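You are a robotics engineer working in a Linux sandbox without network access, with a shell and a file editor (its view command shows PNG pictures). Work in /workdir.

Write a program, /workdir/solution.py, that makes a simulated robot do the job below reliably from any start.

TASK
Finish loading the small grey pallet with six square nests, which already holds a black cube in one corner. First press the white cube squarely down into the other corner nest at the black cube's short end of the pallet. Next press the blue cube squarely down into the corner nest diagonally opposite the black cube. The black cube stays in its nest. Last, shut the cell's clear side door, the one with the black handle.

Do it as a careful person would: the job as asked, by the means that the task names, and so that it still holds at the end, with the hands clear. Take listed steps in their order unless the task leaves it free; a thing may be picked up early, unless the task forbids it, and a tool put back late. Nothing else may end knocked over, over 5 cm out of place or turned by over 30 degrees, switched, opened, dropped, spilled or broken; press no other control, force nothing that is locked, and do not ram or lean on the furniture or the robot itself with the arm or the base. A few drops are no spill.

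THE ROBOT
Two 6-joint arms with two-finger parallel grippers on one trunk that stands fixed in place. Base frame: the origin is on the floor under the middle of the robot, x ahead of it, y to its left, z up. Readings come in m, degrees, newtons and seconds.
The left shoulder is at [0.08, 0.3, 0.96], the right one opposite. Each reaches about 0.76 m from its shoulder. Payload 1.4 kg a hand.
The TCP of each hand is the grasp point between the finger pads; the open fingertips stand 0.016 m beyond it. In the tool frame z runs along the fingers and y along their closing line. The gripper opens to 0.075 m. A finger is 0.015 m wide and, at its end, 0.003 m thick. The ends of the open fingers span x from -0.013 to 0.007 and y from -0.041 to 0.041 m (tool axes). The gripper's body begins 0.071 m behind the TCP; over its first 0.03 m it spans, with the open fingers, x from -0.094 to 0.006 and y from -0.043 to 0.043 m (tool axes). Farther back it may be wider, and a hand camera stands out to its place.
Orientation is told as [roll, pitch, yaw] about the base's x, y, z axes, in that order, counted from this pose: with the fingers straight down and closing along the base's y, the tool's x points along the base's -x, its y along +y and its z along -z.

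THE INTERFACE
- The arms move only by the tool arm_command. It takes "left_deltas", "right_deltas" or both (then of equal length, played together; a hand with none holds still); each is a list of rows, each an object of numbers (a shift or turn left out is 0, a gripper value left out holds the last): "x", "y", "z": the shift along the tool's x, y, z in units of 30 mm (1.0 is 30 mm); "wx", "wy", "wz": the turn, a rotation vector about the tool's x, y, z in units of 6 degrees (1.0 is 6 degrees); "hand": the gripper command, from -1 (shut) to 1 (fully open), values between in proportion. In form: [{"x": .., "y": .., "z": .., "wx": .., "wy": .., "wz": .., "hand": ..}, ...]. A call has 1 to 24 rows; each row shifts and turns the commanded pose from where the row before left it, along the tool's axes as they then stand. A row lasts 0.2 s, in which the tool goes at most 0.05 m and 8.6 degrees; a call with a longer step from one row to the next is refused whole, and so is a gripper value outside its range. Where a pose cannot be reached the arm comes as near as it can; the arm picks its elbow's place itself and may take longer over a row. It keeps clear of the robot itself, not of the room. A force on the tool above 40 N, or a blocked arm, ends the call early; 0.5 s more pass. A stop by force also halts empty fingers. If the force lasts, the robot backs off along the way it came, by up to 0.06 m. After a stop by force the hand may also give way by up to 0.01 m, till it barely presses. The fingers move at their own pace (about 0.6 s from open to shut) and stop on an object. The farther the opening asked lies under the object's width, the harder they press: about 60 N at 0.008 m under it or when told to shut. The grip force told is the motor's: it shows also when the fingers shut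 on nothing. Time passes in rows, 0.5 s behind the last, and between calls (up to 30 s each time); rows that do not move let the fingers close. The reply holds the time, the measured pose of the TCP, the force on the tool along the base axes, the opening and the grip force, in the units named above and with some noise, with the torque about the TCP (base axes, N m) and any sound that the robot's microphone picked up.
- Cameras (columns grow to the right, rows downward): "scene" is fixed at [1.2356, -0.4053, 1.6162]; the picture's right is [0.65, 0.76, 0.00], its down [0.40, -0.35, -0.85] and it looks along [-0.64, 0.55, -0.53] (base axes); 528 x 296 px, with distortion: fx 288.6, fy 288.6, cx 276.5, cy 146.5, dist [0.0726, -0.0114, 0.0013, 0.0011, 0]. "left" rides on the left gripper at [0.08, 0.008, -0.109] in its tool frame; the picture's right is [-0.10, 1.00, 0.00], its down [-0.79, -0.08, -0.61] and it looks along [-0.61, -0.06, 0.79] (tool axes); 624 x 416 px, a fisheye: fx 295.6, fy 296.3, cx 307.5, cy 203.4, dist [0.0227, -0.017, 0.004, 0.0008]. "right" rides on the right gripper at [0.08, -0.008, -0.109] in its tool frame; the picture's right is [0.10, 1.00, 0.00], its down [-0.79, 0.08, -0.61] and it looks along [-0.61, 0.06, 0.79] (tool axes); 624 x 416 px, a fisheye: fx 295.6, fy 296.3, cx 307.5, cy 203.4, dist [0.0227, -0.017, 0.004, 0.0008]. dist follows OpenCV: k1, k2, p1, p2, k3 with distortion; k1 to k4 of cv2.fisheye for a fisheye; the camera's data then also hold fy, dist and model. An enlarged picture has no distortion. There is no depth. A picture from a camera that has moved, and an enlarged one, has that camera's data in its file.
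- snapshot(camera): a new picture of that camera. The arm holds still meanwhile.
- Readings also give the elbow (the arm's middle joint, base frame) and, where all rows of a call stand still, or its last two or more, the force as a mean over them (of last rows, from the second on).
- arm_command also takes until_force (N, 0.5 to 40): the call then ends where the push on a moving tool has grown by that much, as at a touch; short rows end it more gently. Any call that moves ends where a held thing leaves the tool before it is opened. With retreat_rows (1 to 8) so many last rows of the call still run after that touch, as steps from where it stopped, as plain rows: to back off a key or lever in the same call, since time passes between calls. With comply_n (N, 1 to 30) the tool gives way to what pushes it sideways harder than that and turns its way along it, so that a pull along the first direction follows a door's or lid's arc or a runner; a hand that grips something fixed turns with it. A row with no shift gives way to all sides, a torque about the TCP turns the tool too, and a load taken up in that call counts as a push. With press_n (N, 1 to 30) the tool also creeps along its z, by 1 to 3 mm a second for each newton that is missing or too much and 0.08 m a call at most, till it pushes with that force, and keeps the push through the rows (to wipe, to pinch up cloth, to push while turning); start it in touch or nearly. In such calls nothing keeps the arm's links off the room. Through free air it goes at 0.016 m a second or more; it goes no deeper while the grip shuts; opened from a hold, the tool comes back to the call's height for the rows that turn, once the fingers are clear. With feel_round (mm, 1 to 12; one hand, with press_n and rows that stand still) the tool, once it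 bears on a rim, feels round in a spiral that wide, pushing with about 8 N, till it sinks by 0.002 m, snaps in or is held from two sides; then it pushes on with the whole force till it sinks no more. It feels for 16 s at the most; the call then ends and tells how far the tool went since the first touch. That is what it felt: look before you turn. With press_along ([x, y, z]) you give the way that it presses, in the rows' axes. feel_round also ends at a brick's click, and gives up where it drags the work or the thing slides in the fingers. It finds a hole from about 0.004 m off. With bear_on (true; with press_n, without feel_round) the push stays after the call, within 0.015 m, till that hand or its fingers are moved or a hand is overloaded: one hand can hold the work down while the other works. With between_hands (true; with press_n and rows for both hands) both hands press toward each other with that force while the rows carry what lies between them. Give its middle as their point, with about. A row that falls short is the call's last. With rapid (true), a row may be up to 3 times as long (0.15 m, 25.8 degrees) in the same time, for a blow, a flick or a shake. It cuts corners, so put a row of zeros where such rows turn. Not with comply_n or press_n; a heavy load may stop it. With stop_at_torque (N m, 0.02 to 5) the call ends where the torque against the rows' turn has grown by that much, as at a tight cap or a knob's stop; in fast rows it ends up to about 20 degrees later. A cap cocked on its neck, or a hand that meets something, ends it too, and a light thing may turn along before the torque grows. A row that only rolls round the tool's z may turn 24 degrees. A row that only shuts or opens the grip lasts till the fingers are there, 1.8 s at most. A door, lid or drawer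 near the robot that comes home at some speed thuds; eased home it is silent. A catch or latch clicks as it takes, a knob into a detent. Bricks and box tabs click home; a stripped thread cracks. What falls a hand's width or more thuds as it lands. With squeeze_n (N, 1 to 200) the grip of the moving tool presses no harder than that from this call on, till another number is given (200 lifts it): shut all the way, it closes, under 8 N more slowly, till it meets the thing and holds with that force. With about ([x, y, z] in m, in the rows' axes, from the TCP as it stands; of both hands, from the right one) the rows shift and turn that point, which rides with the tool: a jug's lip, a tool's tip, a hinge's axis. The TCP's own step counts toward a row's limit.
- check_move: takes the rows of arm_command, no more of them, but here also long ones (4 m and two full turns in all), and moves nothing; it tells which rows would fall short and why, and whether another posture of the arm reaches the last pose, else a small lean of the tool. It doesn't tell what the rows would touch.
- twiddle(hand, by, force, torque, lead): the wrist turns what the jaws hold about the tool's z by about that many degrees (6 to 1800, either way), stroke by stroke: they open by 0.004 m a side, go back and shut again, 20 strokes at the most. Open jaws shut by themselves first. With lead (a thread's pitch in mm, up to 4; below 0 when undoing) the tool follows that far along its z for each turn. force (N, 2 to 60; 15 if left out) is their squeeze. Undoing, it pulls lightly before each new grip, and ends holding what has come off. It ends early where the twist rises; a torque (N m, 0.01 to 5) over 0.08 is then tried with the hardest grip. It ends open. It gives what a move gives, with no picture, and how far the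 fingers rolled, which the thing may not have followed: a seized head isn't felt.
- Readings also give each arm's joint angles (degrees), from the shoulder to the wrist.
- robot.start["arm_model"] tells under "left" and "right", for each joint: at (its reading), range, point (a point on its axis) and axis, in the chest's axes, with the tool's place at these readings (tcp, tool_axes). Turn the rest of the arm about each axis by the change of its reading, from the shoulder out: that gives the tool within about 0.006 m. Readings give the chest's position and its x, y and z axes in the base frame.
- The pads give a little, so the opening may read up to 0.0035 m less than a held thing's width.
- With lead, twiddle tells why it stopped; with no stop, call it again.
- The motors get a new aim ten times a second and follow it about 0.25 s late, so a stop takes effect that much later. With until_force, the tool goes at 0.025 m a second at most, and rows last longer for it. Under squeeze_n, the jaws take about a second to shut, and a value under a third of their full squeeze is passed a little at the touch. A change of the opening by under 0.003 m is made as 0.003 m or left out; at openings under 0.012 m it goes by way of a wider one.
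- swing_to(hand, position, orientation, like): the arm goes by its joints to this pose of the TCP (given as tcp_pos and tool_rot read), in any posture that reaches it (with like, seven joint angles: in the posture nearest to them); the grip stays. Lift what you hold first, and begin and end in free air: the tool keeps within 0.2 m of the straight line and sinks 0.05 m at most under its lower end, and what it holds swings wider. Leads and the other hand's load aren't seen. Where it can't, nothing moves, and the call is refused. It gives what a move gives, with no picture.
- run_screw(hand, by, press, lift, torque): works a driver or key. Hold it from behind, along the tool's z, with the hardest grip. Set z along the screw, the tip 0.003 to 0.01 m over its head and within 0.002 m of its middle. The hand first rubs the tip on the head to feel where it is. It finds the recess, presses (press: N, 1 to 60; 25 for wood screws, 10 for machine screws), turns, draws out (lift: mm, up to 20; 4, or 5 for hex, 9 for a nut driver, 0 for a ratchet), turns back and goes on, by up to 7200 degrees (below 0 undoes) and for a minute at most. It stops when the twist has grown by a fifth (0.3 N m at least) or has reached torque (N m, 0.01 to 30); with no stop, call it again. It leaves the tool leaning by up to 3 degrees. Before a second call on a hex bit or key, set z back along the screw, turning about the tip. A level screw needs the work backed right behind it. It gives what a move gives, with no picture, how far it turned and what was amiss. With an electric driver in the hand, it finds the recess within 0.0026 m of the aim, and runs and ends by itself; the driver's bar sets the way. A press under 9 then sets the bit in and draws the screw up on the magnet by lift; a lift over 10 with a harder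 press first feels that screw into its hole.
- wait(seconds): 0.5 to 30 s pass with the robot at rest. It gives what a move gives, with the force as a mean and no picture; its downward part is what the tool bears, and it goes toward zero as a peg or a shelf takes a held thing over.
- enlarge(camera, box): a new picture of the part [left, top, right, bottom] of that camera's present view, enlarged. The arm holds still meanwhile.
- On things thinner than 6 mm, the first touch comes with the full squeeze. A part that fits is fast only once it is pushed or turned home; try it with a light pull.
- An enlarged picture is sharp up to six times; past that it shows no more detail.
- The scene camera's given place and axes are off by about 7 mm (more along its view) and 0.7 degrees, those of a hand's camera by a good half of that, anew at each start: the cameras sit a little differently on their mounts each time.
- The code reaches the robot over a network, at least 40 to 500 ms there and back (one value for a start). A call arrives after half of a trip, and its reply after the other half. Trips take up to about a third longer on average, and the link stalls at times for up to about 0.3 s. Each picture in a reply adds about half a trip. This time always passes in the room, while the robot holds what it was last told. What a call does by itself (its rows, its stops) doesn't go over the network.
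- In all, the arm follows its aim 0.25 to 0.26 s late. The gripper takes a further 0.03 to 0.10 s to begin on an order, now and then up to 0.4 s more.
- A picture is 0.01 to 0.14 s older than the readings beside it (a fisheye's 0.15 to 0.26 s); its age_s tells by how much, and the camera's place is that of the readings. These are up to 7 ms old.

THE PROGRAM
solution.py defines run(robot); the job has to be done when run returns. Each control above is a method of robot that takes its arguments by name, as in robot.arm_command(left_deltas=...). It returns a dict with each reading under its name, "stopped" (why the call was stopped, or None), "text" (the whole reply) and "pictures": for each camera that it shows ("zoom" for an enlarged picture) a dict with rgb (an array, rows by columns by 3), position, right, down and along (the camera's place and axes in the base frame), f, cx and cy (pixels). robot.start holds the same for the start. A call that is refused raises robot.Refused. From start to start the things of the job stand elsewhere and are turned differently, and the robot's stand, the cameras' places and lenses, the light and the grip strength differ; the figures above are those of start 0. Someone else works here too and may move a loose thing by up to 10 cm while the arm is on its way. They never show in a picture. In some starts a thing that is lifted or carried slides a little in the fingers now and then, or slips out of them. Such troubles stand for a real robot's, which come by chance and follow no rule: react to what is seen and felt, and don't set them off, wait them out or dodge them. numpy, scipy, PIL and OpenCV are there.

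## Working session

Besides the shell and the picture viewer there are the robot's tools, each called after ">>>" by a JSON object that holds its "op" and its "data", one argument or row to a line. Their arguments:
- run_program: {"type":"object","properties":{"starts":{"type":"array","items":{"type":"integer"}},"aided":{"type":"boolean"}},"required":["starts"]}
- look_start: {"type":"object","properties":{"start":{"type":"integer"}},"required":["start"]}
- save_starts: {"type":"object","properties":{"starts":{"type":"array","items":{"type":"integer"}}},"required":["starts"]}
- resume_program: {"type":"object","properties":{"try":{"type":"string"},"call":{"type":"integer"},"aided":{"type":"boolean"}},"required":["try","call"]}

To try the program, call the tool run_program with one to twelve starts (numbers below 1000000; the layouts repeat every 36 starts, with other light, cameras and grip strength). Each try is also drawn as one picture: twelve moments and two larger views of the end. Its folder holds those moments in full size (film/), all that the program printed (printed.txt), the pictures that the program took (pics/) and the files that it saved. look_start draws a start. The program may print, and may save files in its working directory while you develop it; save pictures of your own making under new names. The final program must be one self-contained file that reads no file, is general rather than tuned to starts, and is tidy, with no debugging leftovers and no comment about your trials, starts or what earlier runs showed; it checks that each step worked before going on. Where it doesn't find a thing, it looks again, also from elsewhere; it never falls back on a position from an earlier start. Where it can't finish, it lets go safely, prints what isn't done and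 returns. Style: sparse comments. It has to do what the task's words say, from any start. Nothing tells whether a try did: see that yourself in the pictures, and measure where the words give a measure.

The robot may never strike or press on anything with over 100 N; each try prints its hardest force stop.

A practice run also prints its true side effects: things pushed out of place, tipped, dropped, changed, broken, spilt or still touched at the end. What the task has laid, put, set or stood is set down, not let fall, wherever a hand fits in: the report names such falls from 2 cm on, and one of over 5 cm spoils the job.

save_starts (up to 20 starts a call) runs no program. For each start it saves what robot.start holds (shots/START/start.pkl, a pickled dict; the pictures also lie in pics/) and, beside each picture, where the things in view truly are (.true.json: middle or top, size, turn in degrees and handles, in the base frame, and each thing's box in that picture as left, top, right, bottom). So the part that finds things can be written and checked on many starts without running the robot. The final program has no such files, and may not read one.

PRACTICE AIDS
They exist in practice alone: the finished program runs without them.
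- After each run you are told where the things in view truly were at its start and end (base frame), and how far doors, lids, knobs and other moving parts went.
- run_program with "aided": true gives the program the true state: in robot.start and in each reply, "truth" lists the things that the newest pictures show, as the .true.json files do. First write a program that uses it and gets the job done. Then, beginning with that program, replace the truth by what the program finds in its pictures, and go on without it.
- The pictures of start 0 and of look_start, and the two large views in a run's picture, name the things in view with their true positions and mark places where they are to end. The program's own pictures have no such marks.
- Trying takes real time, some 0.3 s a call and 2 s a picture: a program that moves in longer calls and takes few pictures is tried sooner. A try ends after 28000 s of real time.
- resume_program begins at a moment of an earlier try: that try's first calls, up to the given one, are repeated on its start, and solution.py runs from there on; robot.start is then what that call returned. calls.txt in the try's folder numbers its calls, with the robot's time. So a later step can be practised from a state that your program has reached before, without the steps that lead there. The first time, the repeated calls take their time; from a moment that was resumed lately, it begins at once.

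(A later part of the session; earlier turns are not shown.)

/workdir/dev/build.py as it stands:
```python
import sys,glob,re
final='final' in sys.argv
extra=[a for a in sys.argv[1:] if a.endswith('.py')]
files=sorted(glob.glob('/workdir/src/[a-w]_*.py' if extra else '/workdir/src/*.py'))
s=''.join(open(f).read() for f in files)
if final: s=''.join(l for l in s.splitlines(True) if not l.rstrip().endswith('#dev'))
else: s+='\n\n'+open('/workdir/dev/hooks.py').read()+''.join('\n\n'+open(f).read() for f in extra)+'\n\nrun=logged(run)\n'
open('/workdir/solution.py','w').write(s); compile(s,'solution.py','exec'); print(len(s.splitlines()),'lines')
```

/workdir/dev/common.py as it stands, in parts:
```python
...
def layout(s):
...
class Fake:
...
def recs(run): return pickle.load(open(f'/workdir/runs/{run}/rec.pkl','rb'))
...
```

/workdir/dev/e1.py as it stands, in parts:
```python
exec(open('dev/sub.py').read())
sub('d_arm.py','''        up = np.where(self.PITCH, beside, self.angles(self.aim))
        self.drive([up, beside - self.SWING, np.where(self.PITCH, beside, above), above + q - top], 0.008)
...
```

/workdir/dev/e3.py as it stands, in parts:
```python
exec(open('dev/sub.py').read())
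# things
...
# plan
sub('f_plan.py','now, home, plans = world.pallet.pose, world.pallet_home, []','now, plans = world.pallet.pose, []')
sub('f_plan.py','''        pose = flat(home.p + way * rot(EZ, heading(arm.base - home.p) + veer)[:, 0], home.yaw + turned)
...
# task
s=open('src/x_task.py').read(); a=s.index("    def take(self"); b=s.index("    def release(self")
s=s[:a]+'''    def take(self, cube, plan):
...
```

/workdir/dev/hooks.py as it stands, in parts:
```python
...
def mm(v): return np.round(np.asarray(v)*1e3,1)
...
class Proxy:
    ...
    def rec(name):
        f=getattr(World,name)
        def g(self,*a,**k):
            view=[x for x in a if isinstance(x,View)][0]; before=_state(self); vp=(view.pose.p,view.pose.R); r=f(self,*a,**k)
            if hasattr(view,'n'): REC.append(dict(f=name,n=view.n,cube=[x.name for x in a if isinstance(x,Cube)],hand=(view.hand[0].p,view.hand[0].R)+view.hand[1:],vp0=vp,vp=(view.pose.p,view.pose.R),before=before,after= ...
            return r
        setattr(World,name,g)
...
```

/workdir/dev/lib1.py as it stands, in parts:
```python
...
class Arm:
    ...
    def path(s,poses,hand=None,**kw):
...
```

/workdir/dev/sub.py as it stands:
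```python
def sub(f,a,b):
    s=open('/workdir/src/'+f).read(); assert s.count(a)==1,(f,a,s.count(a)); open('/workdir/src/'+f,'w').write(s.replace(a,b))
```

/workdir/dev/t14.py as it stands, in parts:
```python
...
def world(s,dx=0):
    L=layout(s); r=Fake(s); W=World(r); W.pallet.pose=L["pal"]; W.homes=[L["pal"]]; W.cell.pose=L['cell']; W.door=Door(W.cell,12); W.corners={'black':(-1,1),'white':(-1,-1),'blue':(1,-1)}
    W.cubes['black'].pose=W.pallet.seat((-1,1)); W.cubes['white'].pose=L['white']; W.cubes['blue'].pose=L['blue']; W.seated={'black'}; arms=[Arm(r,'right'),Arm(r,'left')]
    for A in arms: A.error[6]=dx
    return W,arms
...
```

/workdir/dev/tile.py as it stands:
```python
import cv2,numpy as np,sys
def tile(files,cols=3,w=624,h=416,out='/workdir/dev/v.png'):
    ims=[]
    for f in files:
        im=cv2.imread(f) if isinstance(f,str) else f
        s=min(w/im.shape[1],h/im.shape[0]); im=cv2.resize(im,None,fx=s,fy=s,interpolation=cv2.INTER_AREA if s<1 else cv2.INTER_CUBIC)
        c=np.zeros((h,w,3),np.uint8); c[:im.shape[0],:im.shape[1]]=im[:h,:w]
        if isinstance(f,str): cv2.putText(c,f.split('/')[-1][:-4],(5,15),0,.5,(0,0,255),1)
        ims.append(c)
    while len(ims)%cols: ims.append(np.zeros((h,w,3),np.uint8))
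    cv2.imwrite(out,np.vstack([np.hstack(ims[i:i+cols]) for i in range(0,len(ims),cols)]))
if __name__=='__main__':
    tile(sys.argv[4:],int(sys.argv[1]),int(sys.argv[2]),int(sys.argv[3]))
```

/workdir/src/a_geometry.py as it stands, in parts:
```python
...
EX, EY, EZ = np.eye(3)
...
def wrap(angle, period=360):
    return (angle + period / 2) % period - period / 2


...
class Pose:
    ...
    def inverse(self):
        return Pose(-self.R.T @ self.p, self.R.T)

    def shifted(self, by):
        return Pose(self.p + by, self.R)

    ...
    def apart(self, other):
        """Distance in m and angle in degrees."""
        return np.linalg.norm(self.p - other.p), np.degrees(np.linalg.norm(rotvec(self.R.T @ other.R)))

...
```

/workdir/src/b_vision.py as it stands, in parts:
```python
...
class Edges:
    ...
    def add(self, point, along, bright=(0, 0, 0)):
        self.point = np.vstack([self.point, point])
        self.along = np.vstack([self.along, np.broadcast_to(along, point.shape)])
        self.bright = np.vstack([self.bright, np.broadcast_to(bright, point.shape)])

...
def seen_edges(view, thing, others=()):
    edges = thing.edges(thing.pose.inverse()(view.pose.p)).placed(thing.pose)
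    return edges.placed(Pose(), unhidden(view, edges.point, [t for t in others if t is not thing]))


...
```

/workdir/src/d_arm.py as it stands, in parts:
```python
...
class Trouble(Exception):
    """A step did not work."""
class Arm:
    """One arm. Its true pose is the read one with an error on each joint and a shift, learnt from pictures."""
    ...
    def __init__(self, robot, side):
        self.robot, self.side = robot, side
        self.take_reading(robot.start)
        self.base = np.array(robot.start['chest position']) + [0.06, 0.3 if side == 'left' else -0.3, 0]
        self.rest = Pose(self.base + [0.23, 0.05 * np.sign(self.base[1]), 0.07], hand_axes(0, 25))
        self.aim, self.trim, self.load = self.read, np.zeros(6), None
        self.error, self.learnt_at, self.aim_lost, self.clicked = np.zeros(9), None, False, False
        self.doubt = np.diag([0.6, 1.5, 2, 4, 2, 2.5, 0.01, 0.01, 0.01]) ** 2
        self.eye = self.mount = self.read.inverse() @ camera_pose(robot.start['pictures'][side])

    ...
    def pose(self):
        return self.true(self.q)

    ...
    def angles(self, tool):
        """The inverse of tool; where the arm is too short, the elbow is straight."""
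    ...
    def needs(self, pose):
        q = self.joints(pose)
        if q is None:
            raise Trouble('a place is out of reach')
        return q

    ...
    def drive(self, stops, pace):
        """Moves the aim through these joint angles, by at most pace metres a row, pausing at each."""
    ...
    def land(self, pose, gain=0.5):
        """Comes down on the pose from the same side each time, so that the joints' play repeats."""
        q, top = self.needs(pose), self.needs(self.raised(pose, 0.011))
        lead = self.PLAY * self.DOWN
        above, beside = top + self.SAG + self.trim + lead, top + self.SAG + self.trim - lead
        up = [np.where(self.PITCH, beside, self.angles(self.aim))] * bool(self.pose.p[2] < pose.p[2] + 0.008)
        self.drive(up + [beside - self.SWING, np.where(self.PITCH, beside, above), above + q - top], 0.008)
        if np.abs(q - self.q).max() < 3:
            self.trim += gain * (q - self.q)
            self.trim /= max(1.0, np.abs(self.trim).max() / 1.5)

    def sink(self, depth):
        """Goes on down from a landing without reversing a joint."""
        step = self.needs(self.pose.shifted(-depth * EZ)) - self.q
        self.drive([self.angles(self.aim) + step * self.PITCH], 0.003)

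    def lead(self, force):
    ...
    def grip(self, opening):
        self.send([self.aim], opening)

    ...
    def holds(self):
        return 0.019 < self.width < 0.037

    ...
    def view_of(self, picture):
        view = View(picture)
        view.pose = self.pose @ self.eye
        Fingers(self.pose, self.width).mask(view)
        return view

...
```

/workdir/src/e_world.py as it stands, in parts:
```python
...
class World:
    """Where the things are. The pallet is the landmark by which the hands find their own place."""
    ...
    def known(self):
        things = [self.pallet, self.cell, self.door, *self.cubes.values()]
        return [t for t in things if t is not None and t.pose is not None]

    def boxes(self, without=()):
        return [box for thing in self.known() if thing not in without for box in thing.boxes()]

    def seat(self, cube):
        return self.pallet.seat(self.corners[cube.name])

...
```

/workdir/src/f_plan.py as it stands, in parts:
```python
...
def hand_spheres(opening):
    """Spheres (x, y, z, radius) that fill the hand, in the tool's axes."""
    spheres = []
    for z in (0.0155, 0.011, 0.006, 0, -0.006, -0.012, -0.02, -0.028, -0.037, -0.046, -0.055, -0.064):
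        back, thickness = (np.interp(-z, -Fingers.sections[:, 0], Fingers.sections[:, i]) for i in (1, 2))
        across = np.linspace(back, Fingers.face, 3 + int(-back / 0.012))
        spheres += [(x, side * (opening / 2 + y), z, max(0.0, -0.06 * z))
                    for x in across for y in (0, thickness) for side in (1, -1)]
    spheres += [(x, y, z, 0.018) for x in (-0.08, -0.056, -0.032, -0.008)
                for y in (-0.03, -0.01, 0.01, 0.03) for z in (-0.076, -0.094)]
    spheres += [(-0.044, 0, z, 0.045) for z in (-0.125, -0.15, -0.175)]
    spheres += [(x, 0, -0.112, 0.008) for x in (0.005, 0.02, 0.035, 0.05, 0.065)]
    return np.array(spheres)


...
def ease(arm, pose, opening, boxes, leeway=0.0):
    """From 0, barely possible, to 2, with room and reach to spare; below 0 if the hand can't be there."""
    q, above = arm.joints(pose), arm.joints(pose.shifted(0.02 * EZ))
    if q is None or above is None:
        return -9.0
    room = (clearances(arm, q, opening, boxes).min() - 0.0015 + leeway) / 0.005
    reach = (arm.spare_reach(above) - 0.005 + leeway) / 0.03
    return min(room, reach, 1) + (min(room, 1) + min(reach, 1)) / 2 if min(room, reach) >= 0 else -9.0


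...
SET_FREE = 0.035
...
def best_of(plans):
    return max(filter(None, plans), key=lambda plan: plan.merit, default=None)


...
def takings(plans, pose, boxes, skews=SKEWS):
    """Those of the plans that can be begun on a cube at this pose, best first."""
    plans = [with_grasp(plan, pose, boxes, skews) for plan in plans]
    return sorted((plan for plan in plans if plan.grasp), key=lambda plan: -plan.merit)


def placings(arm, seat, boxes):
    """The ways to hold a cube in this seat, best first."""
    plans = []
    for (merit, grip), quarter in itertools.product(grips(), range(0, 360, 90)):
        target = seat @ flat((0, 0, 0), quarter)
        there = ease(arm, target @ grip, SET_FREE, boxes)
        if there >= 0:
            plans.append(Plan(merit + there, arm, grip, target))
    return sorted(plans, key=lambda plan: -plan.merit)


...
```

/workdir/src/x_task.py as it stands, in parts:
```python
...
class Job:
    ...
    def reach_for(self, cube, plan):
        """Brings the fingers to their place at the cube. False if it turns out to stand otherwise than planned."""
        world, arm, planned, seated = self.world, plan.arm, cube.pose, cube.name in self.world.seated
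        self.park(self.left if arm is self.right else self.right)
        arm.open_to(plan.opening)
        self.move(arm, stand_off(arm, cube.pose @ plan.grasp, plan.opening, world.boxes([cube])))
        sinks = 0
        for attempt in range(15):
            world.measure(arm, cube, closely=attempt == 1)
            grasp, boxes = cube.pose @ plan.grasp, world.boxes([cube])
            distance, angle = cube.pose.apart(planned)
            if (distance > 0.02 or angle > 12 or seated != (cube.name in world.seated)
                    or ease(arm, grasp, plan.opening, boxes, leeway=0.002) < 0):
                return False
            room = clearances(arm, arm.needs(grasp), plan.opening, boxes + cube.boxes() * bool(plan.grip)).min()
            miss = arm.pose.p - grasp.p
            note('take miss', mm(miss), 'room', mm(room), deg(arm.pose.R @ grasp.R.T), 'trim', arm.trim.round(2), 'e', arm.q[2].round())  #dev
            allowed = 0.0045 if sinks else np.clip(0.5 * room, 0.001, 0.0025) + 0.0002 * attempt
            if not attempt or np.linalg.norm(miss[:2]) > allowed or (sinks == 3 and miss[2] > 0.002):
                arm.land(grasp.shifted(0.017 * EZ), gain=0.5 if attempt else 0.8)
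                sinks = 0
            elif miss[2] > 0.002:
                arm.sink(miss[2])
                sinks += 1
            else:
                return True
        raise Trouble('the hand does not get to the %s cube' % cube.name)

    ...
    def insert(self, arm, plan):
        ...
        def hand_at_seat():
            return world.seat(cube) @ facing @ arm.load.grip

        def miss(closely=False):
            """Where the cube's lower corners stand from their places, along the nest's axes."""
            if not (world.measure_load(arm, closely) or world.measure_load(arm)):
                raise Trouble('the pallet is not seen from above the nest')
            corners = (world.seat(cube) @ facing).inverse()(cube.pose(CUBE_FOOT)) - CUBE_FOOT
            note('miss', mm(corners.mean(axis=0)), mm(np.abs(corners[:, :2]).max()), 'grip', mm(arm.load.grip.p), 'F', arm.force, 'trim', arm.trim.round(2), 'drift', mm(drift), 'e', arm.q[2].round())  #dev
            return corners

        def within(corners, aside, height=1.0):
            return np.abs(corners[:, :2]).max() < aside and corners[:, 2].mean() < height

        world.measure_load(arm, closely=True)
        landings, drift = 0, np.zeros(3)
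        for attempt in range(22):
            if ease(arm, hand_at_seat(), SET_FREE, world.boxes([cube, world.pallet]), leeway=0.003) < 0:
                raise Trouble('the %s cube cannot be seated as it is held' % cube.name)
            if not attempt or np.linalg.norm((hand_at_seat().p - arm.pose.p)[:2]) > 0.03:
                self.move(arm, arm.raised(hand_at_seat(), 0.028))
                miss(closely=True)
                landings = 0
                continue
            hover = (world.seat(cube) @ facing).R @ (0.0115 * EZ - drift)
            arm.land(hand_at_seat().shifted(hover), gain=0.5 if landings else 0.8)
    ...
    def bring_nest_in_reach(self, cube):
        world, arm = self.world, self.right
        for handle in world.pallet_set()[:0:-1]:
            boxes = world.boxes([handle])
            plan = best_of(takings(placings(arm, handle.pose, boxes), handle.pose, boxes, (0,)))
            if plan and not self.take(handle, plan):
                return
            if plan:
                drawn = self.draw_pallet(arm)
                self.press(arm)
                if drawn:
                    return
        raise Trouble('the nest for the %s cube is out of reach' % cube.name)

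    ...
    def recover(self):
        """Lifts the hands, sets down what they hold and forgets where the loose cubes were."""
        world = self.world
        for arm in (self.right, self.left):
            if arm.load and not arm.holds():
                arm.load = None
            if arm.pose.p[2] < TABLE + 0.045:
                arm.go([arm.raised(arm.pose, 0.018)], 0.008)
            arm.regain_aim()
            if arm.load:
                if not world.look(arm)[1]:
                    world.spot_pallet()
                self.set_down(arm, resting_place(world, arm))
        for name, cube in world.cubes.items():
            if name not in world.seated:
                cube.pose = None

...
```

View /workdir/dev/v.png

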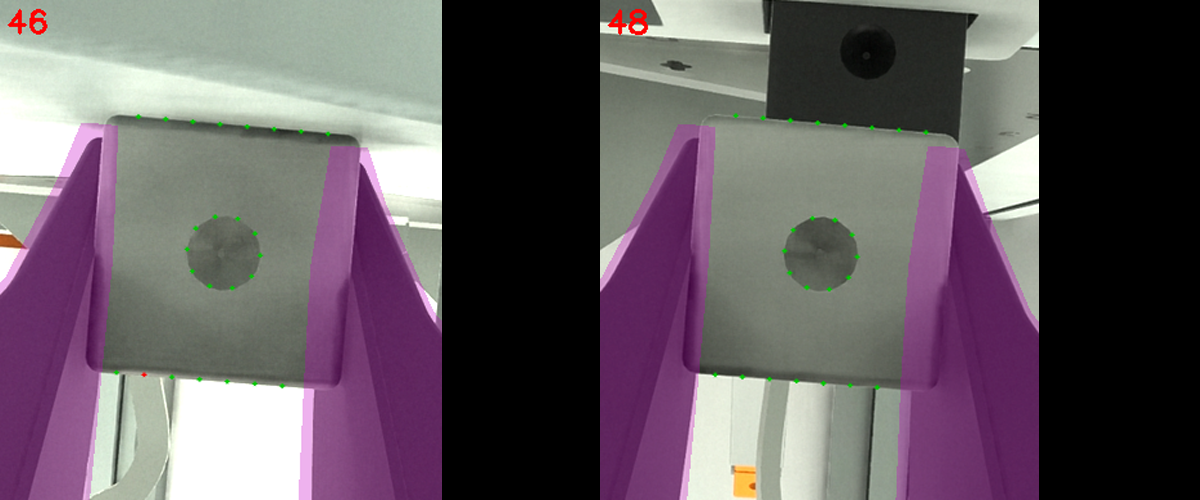

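```bash
cd /workdir && cat > dev/t31.py <<'E'
exec(open('/workdir/dev/common.py').read())
for run in sorted(os.listdir('/workdir/runs')):
    if run[:3]<(sys.argv[1] if len(sys.argv)>1 else '020') or not os.path.exists(f'/workdir/runs/{run}/rec.pkl'): continue
    s=int(run.split('start')[1].split('_')[0]); L=layout(s); R=recs(run); out=[]
    rr=[r for r in R if r['f']=='lock' and r['after']['white'] and r['after']['blue'] and r['after']['cell']]
    if not rr: continue
    S={k:(None if p is None else Pose(*p)) for k,p in rr[0]['after'].items()}
    for k,t in (('white','white'),('blue','blue'),('pallet','pal')):
        out.append(np.linalg.norm(S['cell'].inverse()(S[k].p)-L['cell'].inverse()(L[t].p)))
    grips=[l for l in open(f'/workdir/runs/{run}/notes.txt') if l.startswith('miss') or l.startswith('width')]
    g=[];mx=0
    for l in grips:
        if l.startswith('width'): g=[]; continue
        g.append(np.array(l.split('grip [')[1].split(']')[0].split(),float)); mx=max(mx,np.linalg.norm(g[-1]-g[0]))
    print(run,mm(out),'grip change %.1f'%mx,end=' | ')
E
python3 dev/t31.py 024
```

```text
024_start7 [0.6 0.8 0.9] grip change 0.0 | 025_start7 [0.6 0.7 0.8] grip change 0.0 | 026_start1 [0.9 1.2 0.2] grip change 0.6 | 026_start28 [0.5 0.9 0.7] grip change 0.0 | 026_start52 [1.1 2.8 1.7] grip change 0.0 | 026_start55 [1.5 3.2 0.3] grip change 0.0 | 026_start62 [1.  0.9 0.8] grip change 2.9 | 026_start8 [0.7 0.8 0.6] grip change 0.0 | 028_start39 [0.4 1.2 0.6] grip change 0.0 | 028_start46 [0.5 0.3 0.5] grip change 0.2 | 028_start52 [0.4 1.8 1.3] grip change 0.5 | 028_start54 [1.1 0.1 0.6] grip change 0.0 | 028_start61 [0.7 1.5 1. ] grip change 0.0 | 028_start62 [1.3 0.7 0.8] grip change 0.0 | 028_start65 [2.  0.6 0.6] grip change 0.0 | 028_start70 [0.8 1.5 0.7] grip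 change 0.0 | 029_start220 [0.4 0.5 0.7] grip change 0.3 | 029_start221 [1.6 1.6 0.5] grip change 0.0 | 029_start222 [0.7 0.9 1.1] grip change 0.9 | 029_start227 [1.1 0.6 0.1] grip change 0.0 | 029_start228 [0.4 0.9 0.3] grip change 0.0 | 029_start230 [0.7 2.  1.1] grip change 0.0 | 029_start231 [0.7 0.8 1.3] grip change 0.0 | 029_start233 [1.6 1.  1.1] grip change 0.0 | 029_start237 [0.8 1.3 0.7] grip change 0.4 | 029_start239 [0.8 1.  0.3] grip change 0.0 | 029_start240 [0.4 0.8 0.5] grip change 0.0 | 029_start243 [2.1 1.7 1.4] grip change 0.0 | 
```

```bash
cd /workdir && cat dev/t14.py; cat > dev/t32.py <<'E'
exec(open('/workdir/dev/common.py').read())
note=lambda *a: None
for s in range(36):
    L=layout(s); rb=Fake(s); W=World(rb); arm=Arm(rb,'right'); W.pallet.pose=L['pal']; W.cell.pose=L['cell']
    W.corners={'black':(-1,1),'white':(-1,-1),'blue':(1,-1)}; W.seated={'black'}
    W.cubes['black'].pose=W.seat(W.cubes['black']); W.cubes['white'].pose=L['white']; W.cubes['blue'].pose=L['blue']
    arm.width=.024; view=arm.view_of(rb.start['pictures']['right']); out=[]
    for name in ('white','blue'):
        c=W.cubes[name]; opts=placings(arm,W.seat(c),W.boxes([c,W.pallet])); seen={}
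        for o in opts:
            qq=round(wrap(o.target.yaw-W.pallet.pose.yaw)); n=[]
            for h in (.0115,.002):
                c.pose=o.target.shifted(h*EZ); view.pose=c.pose@o.grip@arm.eye; n.append(len(seen_edges(view,W.pallet,W.known()).point))
            seen.setdefault(qq,[]).append('%d:%.1f(%d,%d)'%(round(np.degrees(np.arccos(-o.grip.R[2,2]))),o.merit,*n))
        out.append(name[0]+' '+' '.join('q%d '%k+' '.join(v[:1]+v[-1:]) for k,v in seen.items())); c.pose=W.seat(c); W.seated.add(name)
    print(s,' | '.join(out))
E
python3 dev/t32.py
```

```text
exec(open('/workdir/dev/common.py').read())
def world(s,dx=0):
    L=layout(s); r=Fake(s); W=World(r); W.pallet.pose=L["pal"]; W.homes=[L["pal"]]; W.cell.pose=L['cell']; W.door=Door(W.cell,12); W.corners={'black':(-1,1),'white':(-1,-1),'blue':(1,-1)}
    W.cubes['black'].pose=W.pallet.seat((-1,1)); W.cubes['white'].pose=L['white']; W.cubes['blue'].pose=L['blue']; W.seated={'black'}; arms=[Arm(r,'right'),Arm(r,'left')]
    for A in arms: A.error[6]=dx
    return W,arms
def desc(p,C):
    if p is None: return 'none'.ljust(26)
    H=C.pose@p.grasp; lean=np.degrees(np.arccos(-H.R[2,2]))
    if p.grip is None: return 'RAKE m%.1f l%2.0f v%.0f %s e%.0f w%.0f'%(p.merit,lean,heading(H.R[:,2])-heading(C.pose.p-p.arm.base),'+-'[int(H.R[2,1]>0)],p.arm.joints(H)[2],mm(np.linalg.norm(p.target.p-C.pose.p)))
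    return '%s m%.1f l%2.0f p%.0f k%.0f o%2.0f e%2.0f/%2.0f'%(p.arm.side[0],p.merit,lean,p.grip([0,0,.0158])[0]*1e3,abs(wrap(heading(p.grasp.R[:,1]),90)),p.opening*1e3,p.arm.joints(H)[2],p.arm.joints(p.target@p.grip)[2])
if __name__=='__main__':
  t=time.time()
  for s in ([int(a) for a in sys.argv[2:]] or range(36)):
    W,arms=world(s,float(sys.argv[1])); out='%2d'%s; plain=True
    for n in ('white','blue'):
        C=W.cubes[n]; opts=placings(arms[0],W.seat(C),W.boxes([C,W.pallet])); out+=' | %3.1f '%(opts[0].merit if opts else -9)
        for i in range(3):
            p=best_of(takings(opts,C.pose,W.boxes([C]))); m=p.merit if p else -9
            if not opts or m>opts[0].merit+1.5: break
            f=plan_rake(W,arms[0],C,opts)
            if not (f and f.merit>m): f=plan_fetch(W,arms,C,opts) if m<1 else None
            if not f: break
            out+='(%.1f) '%m+desc(f,C)+' > '; C.pose=f.target; plain=False
        out+=desc(p,C); plain&=m>2.6
        C.pose=p.target if p else W.seat(C)
        if n=='white' and p:
            A=arms[0]; A.read=A.tool(A.joints(p.target@p.grip)); A.load=Load(C,A); g=plan_draw(W,A,W.cubes['blue']); A.load=None; W.seated.add(n)
            if g: out+=' DRAW %.0f %.0f'%(mm(g.apart(W.pallet.pose)[0]),wrap(g.yaw-W.pallet.pose.yaw)); W.put_pallet(g)
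        W.seated.add(n)
    try: plan_push(W,arms[1])
    except Trouble: out+=' | NODOOR'; plain=False
    if not plain: print(out)
  print((time.time()-t)/36)
0 w q90 45:2.0(142,135) 36:0.0(137,134) | b q90 55:1.4(111,103) 48:0.2(107,101)
1 w q90 48:1.9(142,137) 57:0.7(148,139) q0 57:1.3(74,64) 45:0.1(61,49) | b q90 57:0.0(113,103) 55:-0.3(111,104) q0 57:-0.6(49,51) 57:-0.6(49,51)
2 w q90 41:2.0(140,135) 24:0.5(133,127) q0 36:1.9(68,63) 59:0.3(80,65) | b q0 45:2.0(83,71) 36:0.5(92,89) q90 51:1.8(109,103) 41:0.3(104,95)
3 w q90 41:2.0(140,135) 57:0.6(148,139) | b q90 53:1.7(109,103) 45:0.5(107,98)
4 w q90 45:2.0(142,135) 57:0.6(148,139) | b q90 53:1.7(109,103) 45:0.3(107,100)
5 w q90 41:2.0(140,135) 30:-0.0(136,130) q0 59:0.2(80,65) 55:-0.3(74,63) | b q90 51:1.8(109,103) 41:0.1(104,95)
6 w q90 41:2.0(139,135) 57:0.6(148,139) q0 57:0.1(74,65) 59:-0.4(80,66) | b q90 45:2.0(107,101) 36:0.5(99,92) q0 57:-0.1(40,42) 57:-0.5(50,52)
7 w q90 41:2.0(140,135) 59:-0.4(153,138) q0 55:0.5(73,63) 51:-0.0(69,57) | b q90 48:1.9(107,103) 59:-0.4(118,103) q0 57:-0.0(39,41) 57:-0.4(51,53)
8 w q90 45:2.0(142,135) 36:0.0(137,133) | b q90 55:1.6(111,103) 48:0.4(107,100)
9 w q90 51:1.8(144,138) 41:0.1(138,134) | b q90 57:0.1(113,103) 55:-0.2(111,103)
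10 w q90 41:2.0(140,135) 57:0.7(148,139) q0 57:0.1(74,64) 59:-0.3(81,67) | b q90 45:2.0(105,101) 36:0.4(99,91) q0 57:-0.1(39,41) 57:-0.5(49,51)
11 w q90 45:2.0(142,135) 36:0.6(137,134) | b q90 53:1.6(109,103) 45:0.2(107,99)
12 w q90 45:2.0(142,135) 36:0.4(137,134) | b q90 55:1.6(111,103) 45:0.1(107,99)
13 w q90 41:2.0(140,135) 57:0.7(148,139) q0 57:0.1(74,64) 59:-0.3(81,67) | b q90 45:2.0(105,102) 36:0.4(100,91) q0 57:-0.0(39,41) 57:-0.5(50,52)
14 w q90 45:2.0(140,135) 36:0.5(137,134) | b q90 53:1.7(109,104) 45:0.5(107,100)
15 w q90 41:2.0(140,135) 24:-0.5(133,127) q0 55:0.1(72,63) 59:-0.4(81,67) | b q90 45:2.0(107,101) 36:0.6(100,91) q0 57:-0.0(40,42) 57:-0.5(50,52)
16 w q90 48:1.9(142,137) 57:0.6(148,139) | b q90 53:1.7(109,103) 45:0.5(107,99)
17 w q90 41:2.0(140,135) 30:-0.2(136,130) q0 41:1.8(67,50) 57:0.7(76,64) | b q0 55:1.5(36,40) 48:0.4(76,62) q90 57:0.4(113,103) 53:-0.2(109,104)
18 w q90 45:2.0(142,136) 36:0.5(137,134) | b q90 55:1.6(111,104) 45:0.1(107,100)
19 w q90 51:1.8(144,137) 41:0.0(138,134) | b q90 57:0.2(113,103) 55:-0.1(111,104)
20 w q90 41:2.0(140,135) 24:-0.6(133,127) q0 57:0.2(74,64) 59:-0.3(81,67) | b q90 45:2.0(107,102) 36:0.5(100,91) q0 57:-0.1(40,42) 57:-0.5(50,52)
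21 w q90 41:2.0(140,135) 57:0.5(153,139) q0 57:0.2(74,64) 59:-0.3(81,67) | b q90 45:2.0(107,102) 36:0.3(101,91) q0 57:-0.2(40,42) 57:-0.6(51,53)
22 w q90 51:1.8(144,138) 57:0.6(148,139) | b q90 57:0.8(113,104) 51:0.0(109,103)
23 w q90 41:2.0(140,135) 57:0.7(148,139) | b q90 48:1.9(107,102) 57:0.7(113,104)
24 w q90 48:1.9(142,137) 57:0.6(148,138) | b q90 55:1.5(111,103) 48:0.3(107,101)
25 w q90 57:0.9(148,138) 51:0.2(144,136) | b 
26 w q90 57:1.0(148,138) 51:0.3(144,136) | b 
27 w q90 51:1.7(144,137) 57:0.5(148,138) | b q90 57:-0.3(113,103) 57:-0.4(113,103)
28 w q90 41:2.0(140,135) 24:-0.5(133,127) q0 55:0.1(73,62) 59:-0.4(82,67) | b q90 45:2.0(107,101) 57:0.6(113,103) q0 57:-0.1(39,41) 57:-0.5(51,53)
29 w q90 41:2.0(140,135) 30:-0.0(136,131) q0 59:0.2(80,65) 55:-0.3(75,62) | b q90 51:1.8(109,103) 41:0.1(103,94)
30 w q90 45:2.0(142,135) 57:0.6(148,139) q0 45:1.7(63,52) 57:0.6(76,64) | b q0 55:1.4(38,41) 48:0.3(77,61) q90 57:0.3(113,103) 53:-0.2(109,104)
31 w q90 48:1.9(142,137) 41:0.5(138,135) | b q90 55:1.2(111,103) 48:0.0(107,101)
32 w q90 41:2.0(140,135) 30:0.3(136,131) q0 55:0.1(72,63) 57:-0.4(76,64) | b q90 48:1.9(107,103) 41:0.5(104,95)
33 w q90 45:2.0(142,136) 36:0.1(137,133) | b q90 55:1.5(111,103) 48:0.3(107,102)
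34 w q90 41:2.0(140,135) 57:0.5(153,139) | b q90 48:1.9(107,103) 57:0.5(118,104)
35 w q90 41:2.0(140,135) 57:0.6(148,139) q0 57:0.2(74,64) 59:-0.3(81,67) | b q90 45:2.0(107,101) 36:0.4(100,91) q0 57:-0.1(40,42) 57:-0.5(50,52)
```

```bash
cd /workdir && python3 dev/t14.py 0 > /tmp/before.txt; cat > /tmp/e.py <<'E'
exec(open('dev/sub.py').read())
sub('f_plan.py',"""    spheres += [(x, y, z, 0.018) for x""","""    spheres += [(x, side * (opening / 2 + y), z, 0.009) for x, z in ((-0.09, -0.055), (-0.072, -0.046))
                for y in (0.008, 0.02) for side in (1, -1)]
    spheres += [(x, y, z, 0.018) for x""")
sub('f_plan.py','''    """The ways to hold a cube in this seat, best first."""
    plans = []
    for (merit, grip), quarter in itertools.product(grips(), range(0, 360, 90)):''','''    """The ways to hold a cube in this seat, best first: from a long side, where no cube hides the nests."""
    plans = []
    for (merit, grip), quarter in itertools.product(grips(), (90, 270)):''')
sub('f_plan.py','''    return min(room, reach, 1) + (min(room, 1) + min(reach, 1)) / 2 if min(room, reach) >= 0 else -9.0
''','''    if min(room, reach) < 0:
        return -9.0
    failures = sum(np.linalg.norm((pose.p - p.p)[:2]) < 0.015 and pose.apart(p)[1] < 8 for p in arm.mishaps)
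    return (min(room, reach, 1) + (min(room, 1) + min(reach, 1)) / 2) * 0.4 ** failures
''')
sub('d_arm.py',"self.aim, self.trim, self.load = self.read, np.zeros(6), None","self.aim, self.trim, self.load, self.mishaps = self.read, np.zeros(6), None, []")
sub('d_arm.py',"""        if np.abs(q - self.q).max() < 3:
""","""        self.check_descent(pose)
        if np.abs(q - self.q).max() < 3:
""")
sub('d_arm.py',"""        step = self.needs(self.pose.shifted(-depth * EZ)) - self.q
        self.drive([self.angles(self.aim) + step * self.PITCH], 0.003)
""","""        goal = self.pose.shifted(-depth * EZ)
        self.drive([self.angles(self.aim) + (self.needs(goal) - self.q) * self.PITCH], 0.003)
        self.check_descent(goal)

    def check_descent(self, goal):
        if self.pose.p[2] > goal.p[2] + 0.009:
            raise Trouble('the %s hand is held up on its way down' % self.side)
""")
sub('x_task.py',"""            if not attempt or np.linalg.norm(miss[:2]) > allowed or (sinks == 3 and miss[2] > 0.002):
""","""            astray = np.linalg.norm(miss[:2]) > allowed or miss[2] < -0.0035 or (sinks == 3 and miss[2] > 0.002)
            if astray or not attempt:
""")
sub('x_task.py',"if ease(arm, hand_at_seat(), SET_FREE, world.boxes([cube, world.pallet]), leeway=0.003) < 0:","if ease(arm, hand_at_seat(), SET_FREE, world.boxes([cube]), leeway=0.003) < 0:")
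sub('x_task.py',"plan = best_of(takings(placings(arm, handle.pose, boxes), handle.pose, boxes, (0,)))","plan = best_of(takings(placings(arm, world.seat(handle), boxes), handle.pose, boxes, (0,)))")
sub('x_task.py',"""            if arm.load and not arm.holds():
""","""            arm.mishaps.append(arm.pose)
            if arm.load and not arm.holds():
""")
E
python3 /tmp/e.py; python3 dev/t14.py 0 > /tmp/after.txt; diff /tmp/before.txt /tmp/after.txt
```

```text
1,2c1,2
<  1 | 1.9 r m3.5 l55 p7 k0 o46 e76/75 DRAW 14 -20 | 1.9 (1.8) RAKE m2.8 l56 v12 + e61 w80 > r m3.7 l53 p7 k0 o46 e60/72
<  2 | 2.0 r m4.0 l41 p7 k0 o46 e100/80 | 2.0 (2.9) RAKE m3.3 l56 v0 - e64 w60 > r m4.0 l45 p7 k0 o46 e63/64
---
>  1 | 1.9 (3.2) RAKE m3.4 l56 v-0 - e89 w20 > r m3.9 l48 p7 k0 o46 e73/64 DRAW 14 -20 | 1.9 (1.8) RAKE m2.8 l56 v12 + e61 w80 > r m3.7 l53 p7 k0 o46 e60/72
>  2 | 2.0 r m4.0 l41 p7 k0 o46 e100/80 | 1.8 (2.9) RAKE m3.2 l56 v0 - e64 w30 > r m3.8 l51 p7 k0 o46 e61/61
5c5
<  8 | 2.0 (-9.0) RAKE m2.5 l65 v-24 - e58 w80 > r m3.6 l53 p7 k0 o46 e58/77 | 1.6 (1.8) RAKE m3.0 l61 v-0 - e59 w40 > r m3.6 l55 p7 k0 o46 e62/59
---
>  8 | 2.0 (-9.0) RAKE m2.1 l65 v12 + e60 w80 > r m3.6 l51 p7 k12 o50 e62/73 | 1.6 (1.8) RAKE m3.0 l61 v-0 - e59 w40 > r m3.6 l55 p7 k0 o46 e62/59
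7,8c7,8
< 10 | 2.0 r m3.8 l51 p7 k0 o46 e62/92 | 2.0 (2.6) RAKE m3.2 l56 v0 - e64 w80 > r m4.0 l45 p7 k0 o46 e61/65
< 11 | 2.0 r m3.6 l55 p7 k0 o46 e65/84 | 1.6 (2.6) RAKE m2.9 l56 v0 - e66 w60 > r m3.6 l53 p7 k0 o46 e64/59
---
> 10 | 2.0 r m3.7 l53 p7 k0 o46 e66/95 | 2.0 (2.6) RAKE m3.2 l56 v0 - e64 w80 > r m4.0 l45 p7 k0 o46 e61/65
> 11 | 2.0 r m3.6 l51 p7 k12 o50 e61/78 | 1.6 (2.6) RAKE m2.9 l56 v0 - e66 w60 > r m3.6 l53 p7 k0 o46 e64/59
11,12c11,12
< 16 | 1.9 (-9.0) l m1.8 l48 p7 k35 o55 e67/71 > r m3.9 l48 p7 k0 o46 e72/64 | 1.7 (3.1) RAKE m3.2 l56 v0 - e66 w20 > r m3.7 l53 p7 k0 o46 e62/63
< 17 | 2.0 r m4.0 l41 p7 k0 o46 e99/61 | 1.5 (2.7) RAKE m2.7 l56 v0 - e69 w80 > r m3.5 l55 p7 k0 o46 e61/59
---
> 16 | 1.9 (-9.0) l m1.6 l53 p7 k35 o55 e72/73 > r m3.9 l48 p7 k0 o46 e72/64 | 1.7 (3.1) RAKE m3.2 l56 v0 - e66 w20 > r m3.7 l53 p7 k0 o46 e62/63
> 17 | 2.0 r m4.0 l41 p7 k0 o46 e99/61 DRAW 14 -20 | 2.0 (2.8) RAKE m3.2 l56 v0 - e69 w80 > r m4.0 l45 p7 k0 o46 e64/64
19c19
< 28 | 2.0 (-0.9) RAKE m2.6 l56 v0 - e69 w60 > r m4.0 l45 p7 k0 o46 e63/85 | 2.0 r m3.6 l48 p7 k12 o50 e59/72
---
> 28 | 2.0 (-9.0) RAKE m2.5 l56 v0 - e69 w70 > r m4.0 l45 p7 k0 o46 e68/85 | 2.0 r m3.6 l48 p7 k12 o50 e59/72
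22,24c22,25
< 33 | 2.0 r m4.0 l45 p7 k0 o46 e67/62 | 1.5 (2.0) RAKE m2.6 l61 v0 - e65 w50 > r m3.2 l53 p7 k0 o46 e62/54
< 34 | 2.0 (2.4) RAKE m3.2 l61 v0 + e66 w30 > r m3.7 l53 p7 k0 o46 e60/88 | 1.9 (2.3) RAKE m3.2 l61 v-0 - e65 w60 > r m3.9 l48 p7 k0 o46 e63/65
< 1.6016860008239746
---
> 33 | 2.0 r m3.9 l45 p7 k0 o46 e67/62 | 1.5 (2.0) RAKE m2.6 l61 v0 - e65 w50 > r m3.2 l53 p7 k0 o46 e62/54
> 34 | 2.0 (1.8) RAKE m3.2 l61 v0 + e66 w30 > r m3.7 l53 p7 k0 o46 e60/88 | 1.9 (2.3) RAKE m3.2 l61 v-0 - e65 w60 > r m3.9 l48 p7 k0 o46 e63/65
> 35 | 2.0 (3.2) RAKE m3.4 l56 v0 + e87 w30 > r m4.0 l45 p7 k0 o46 e66/83 | 2.0 r m3.9 l48 p7 k0 o46 e64/70
> 1.547807514667511
```

```bash
cd /workdir && python3 dev/build.py
```

```text
1786 lines
```

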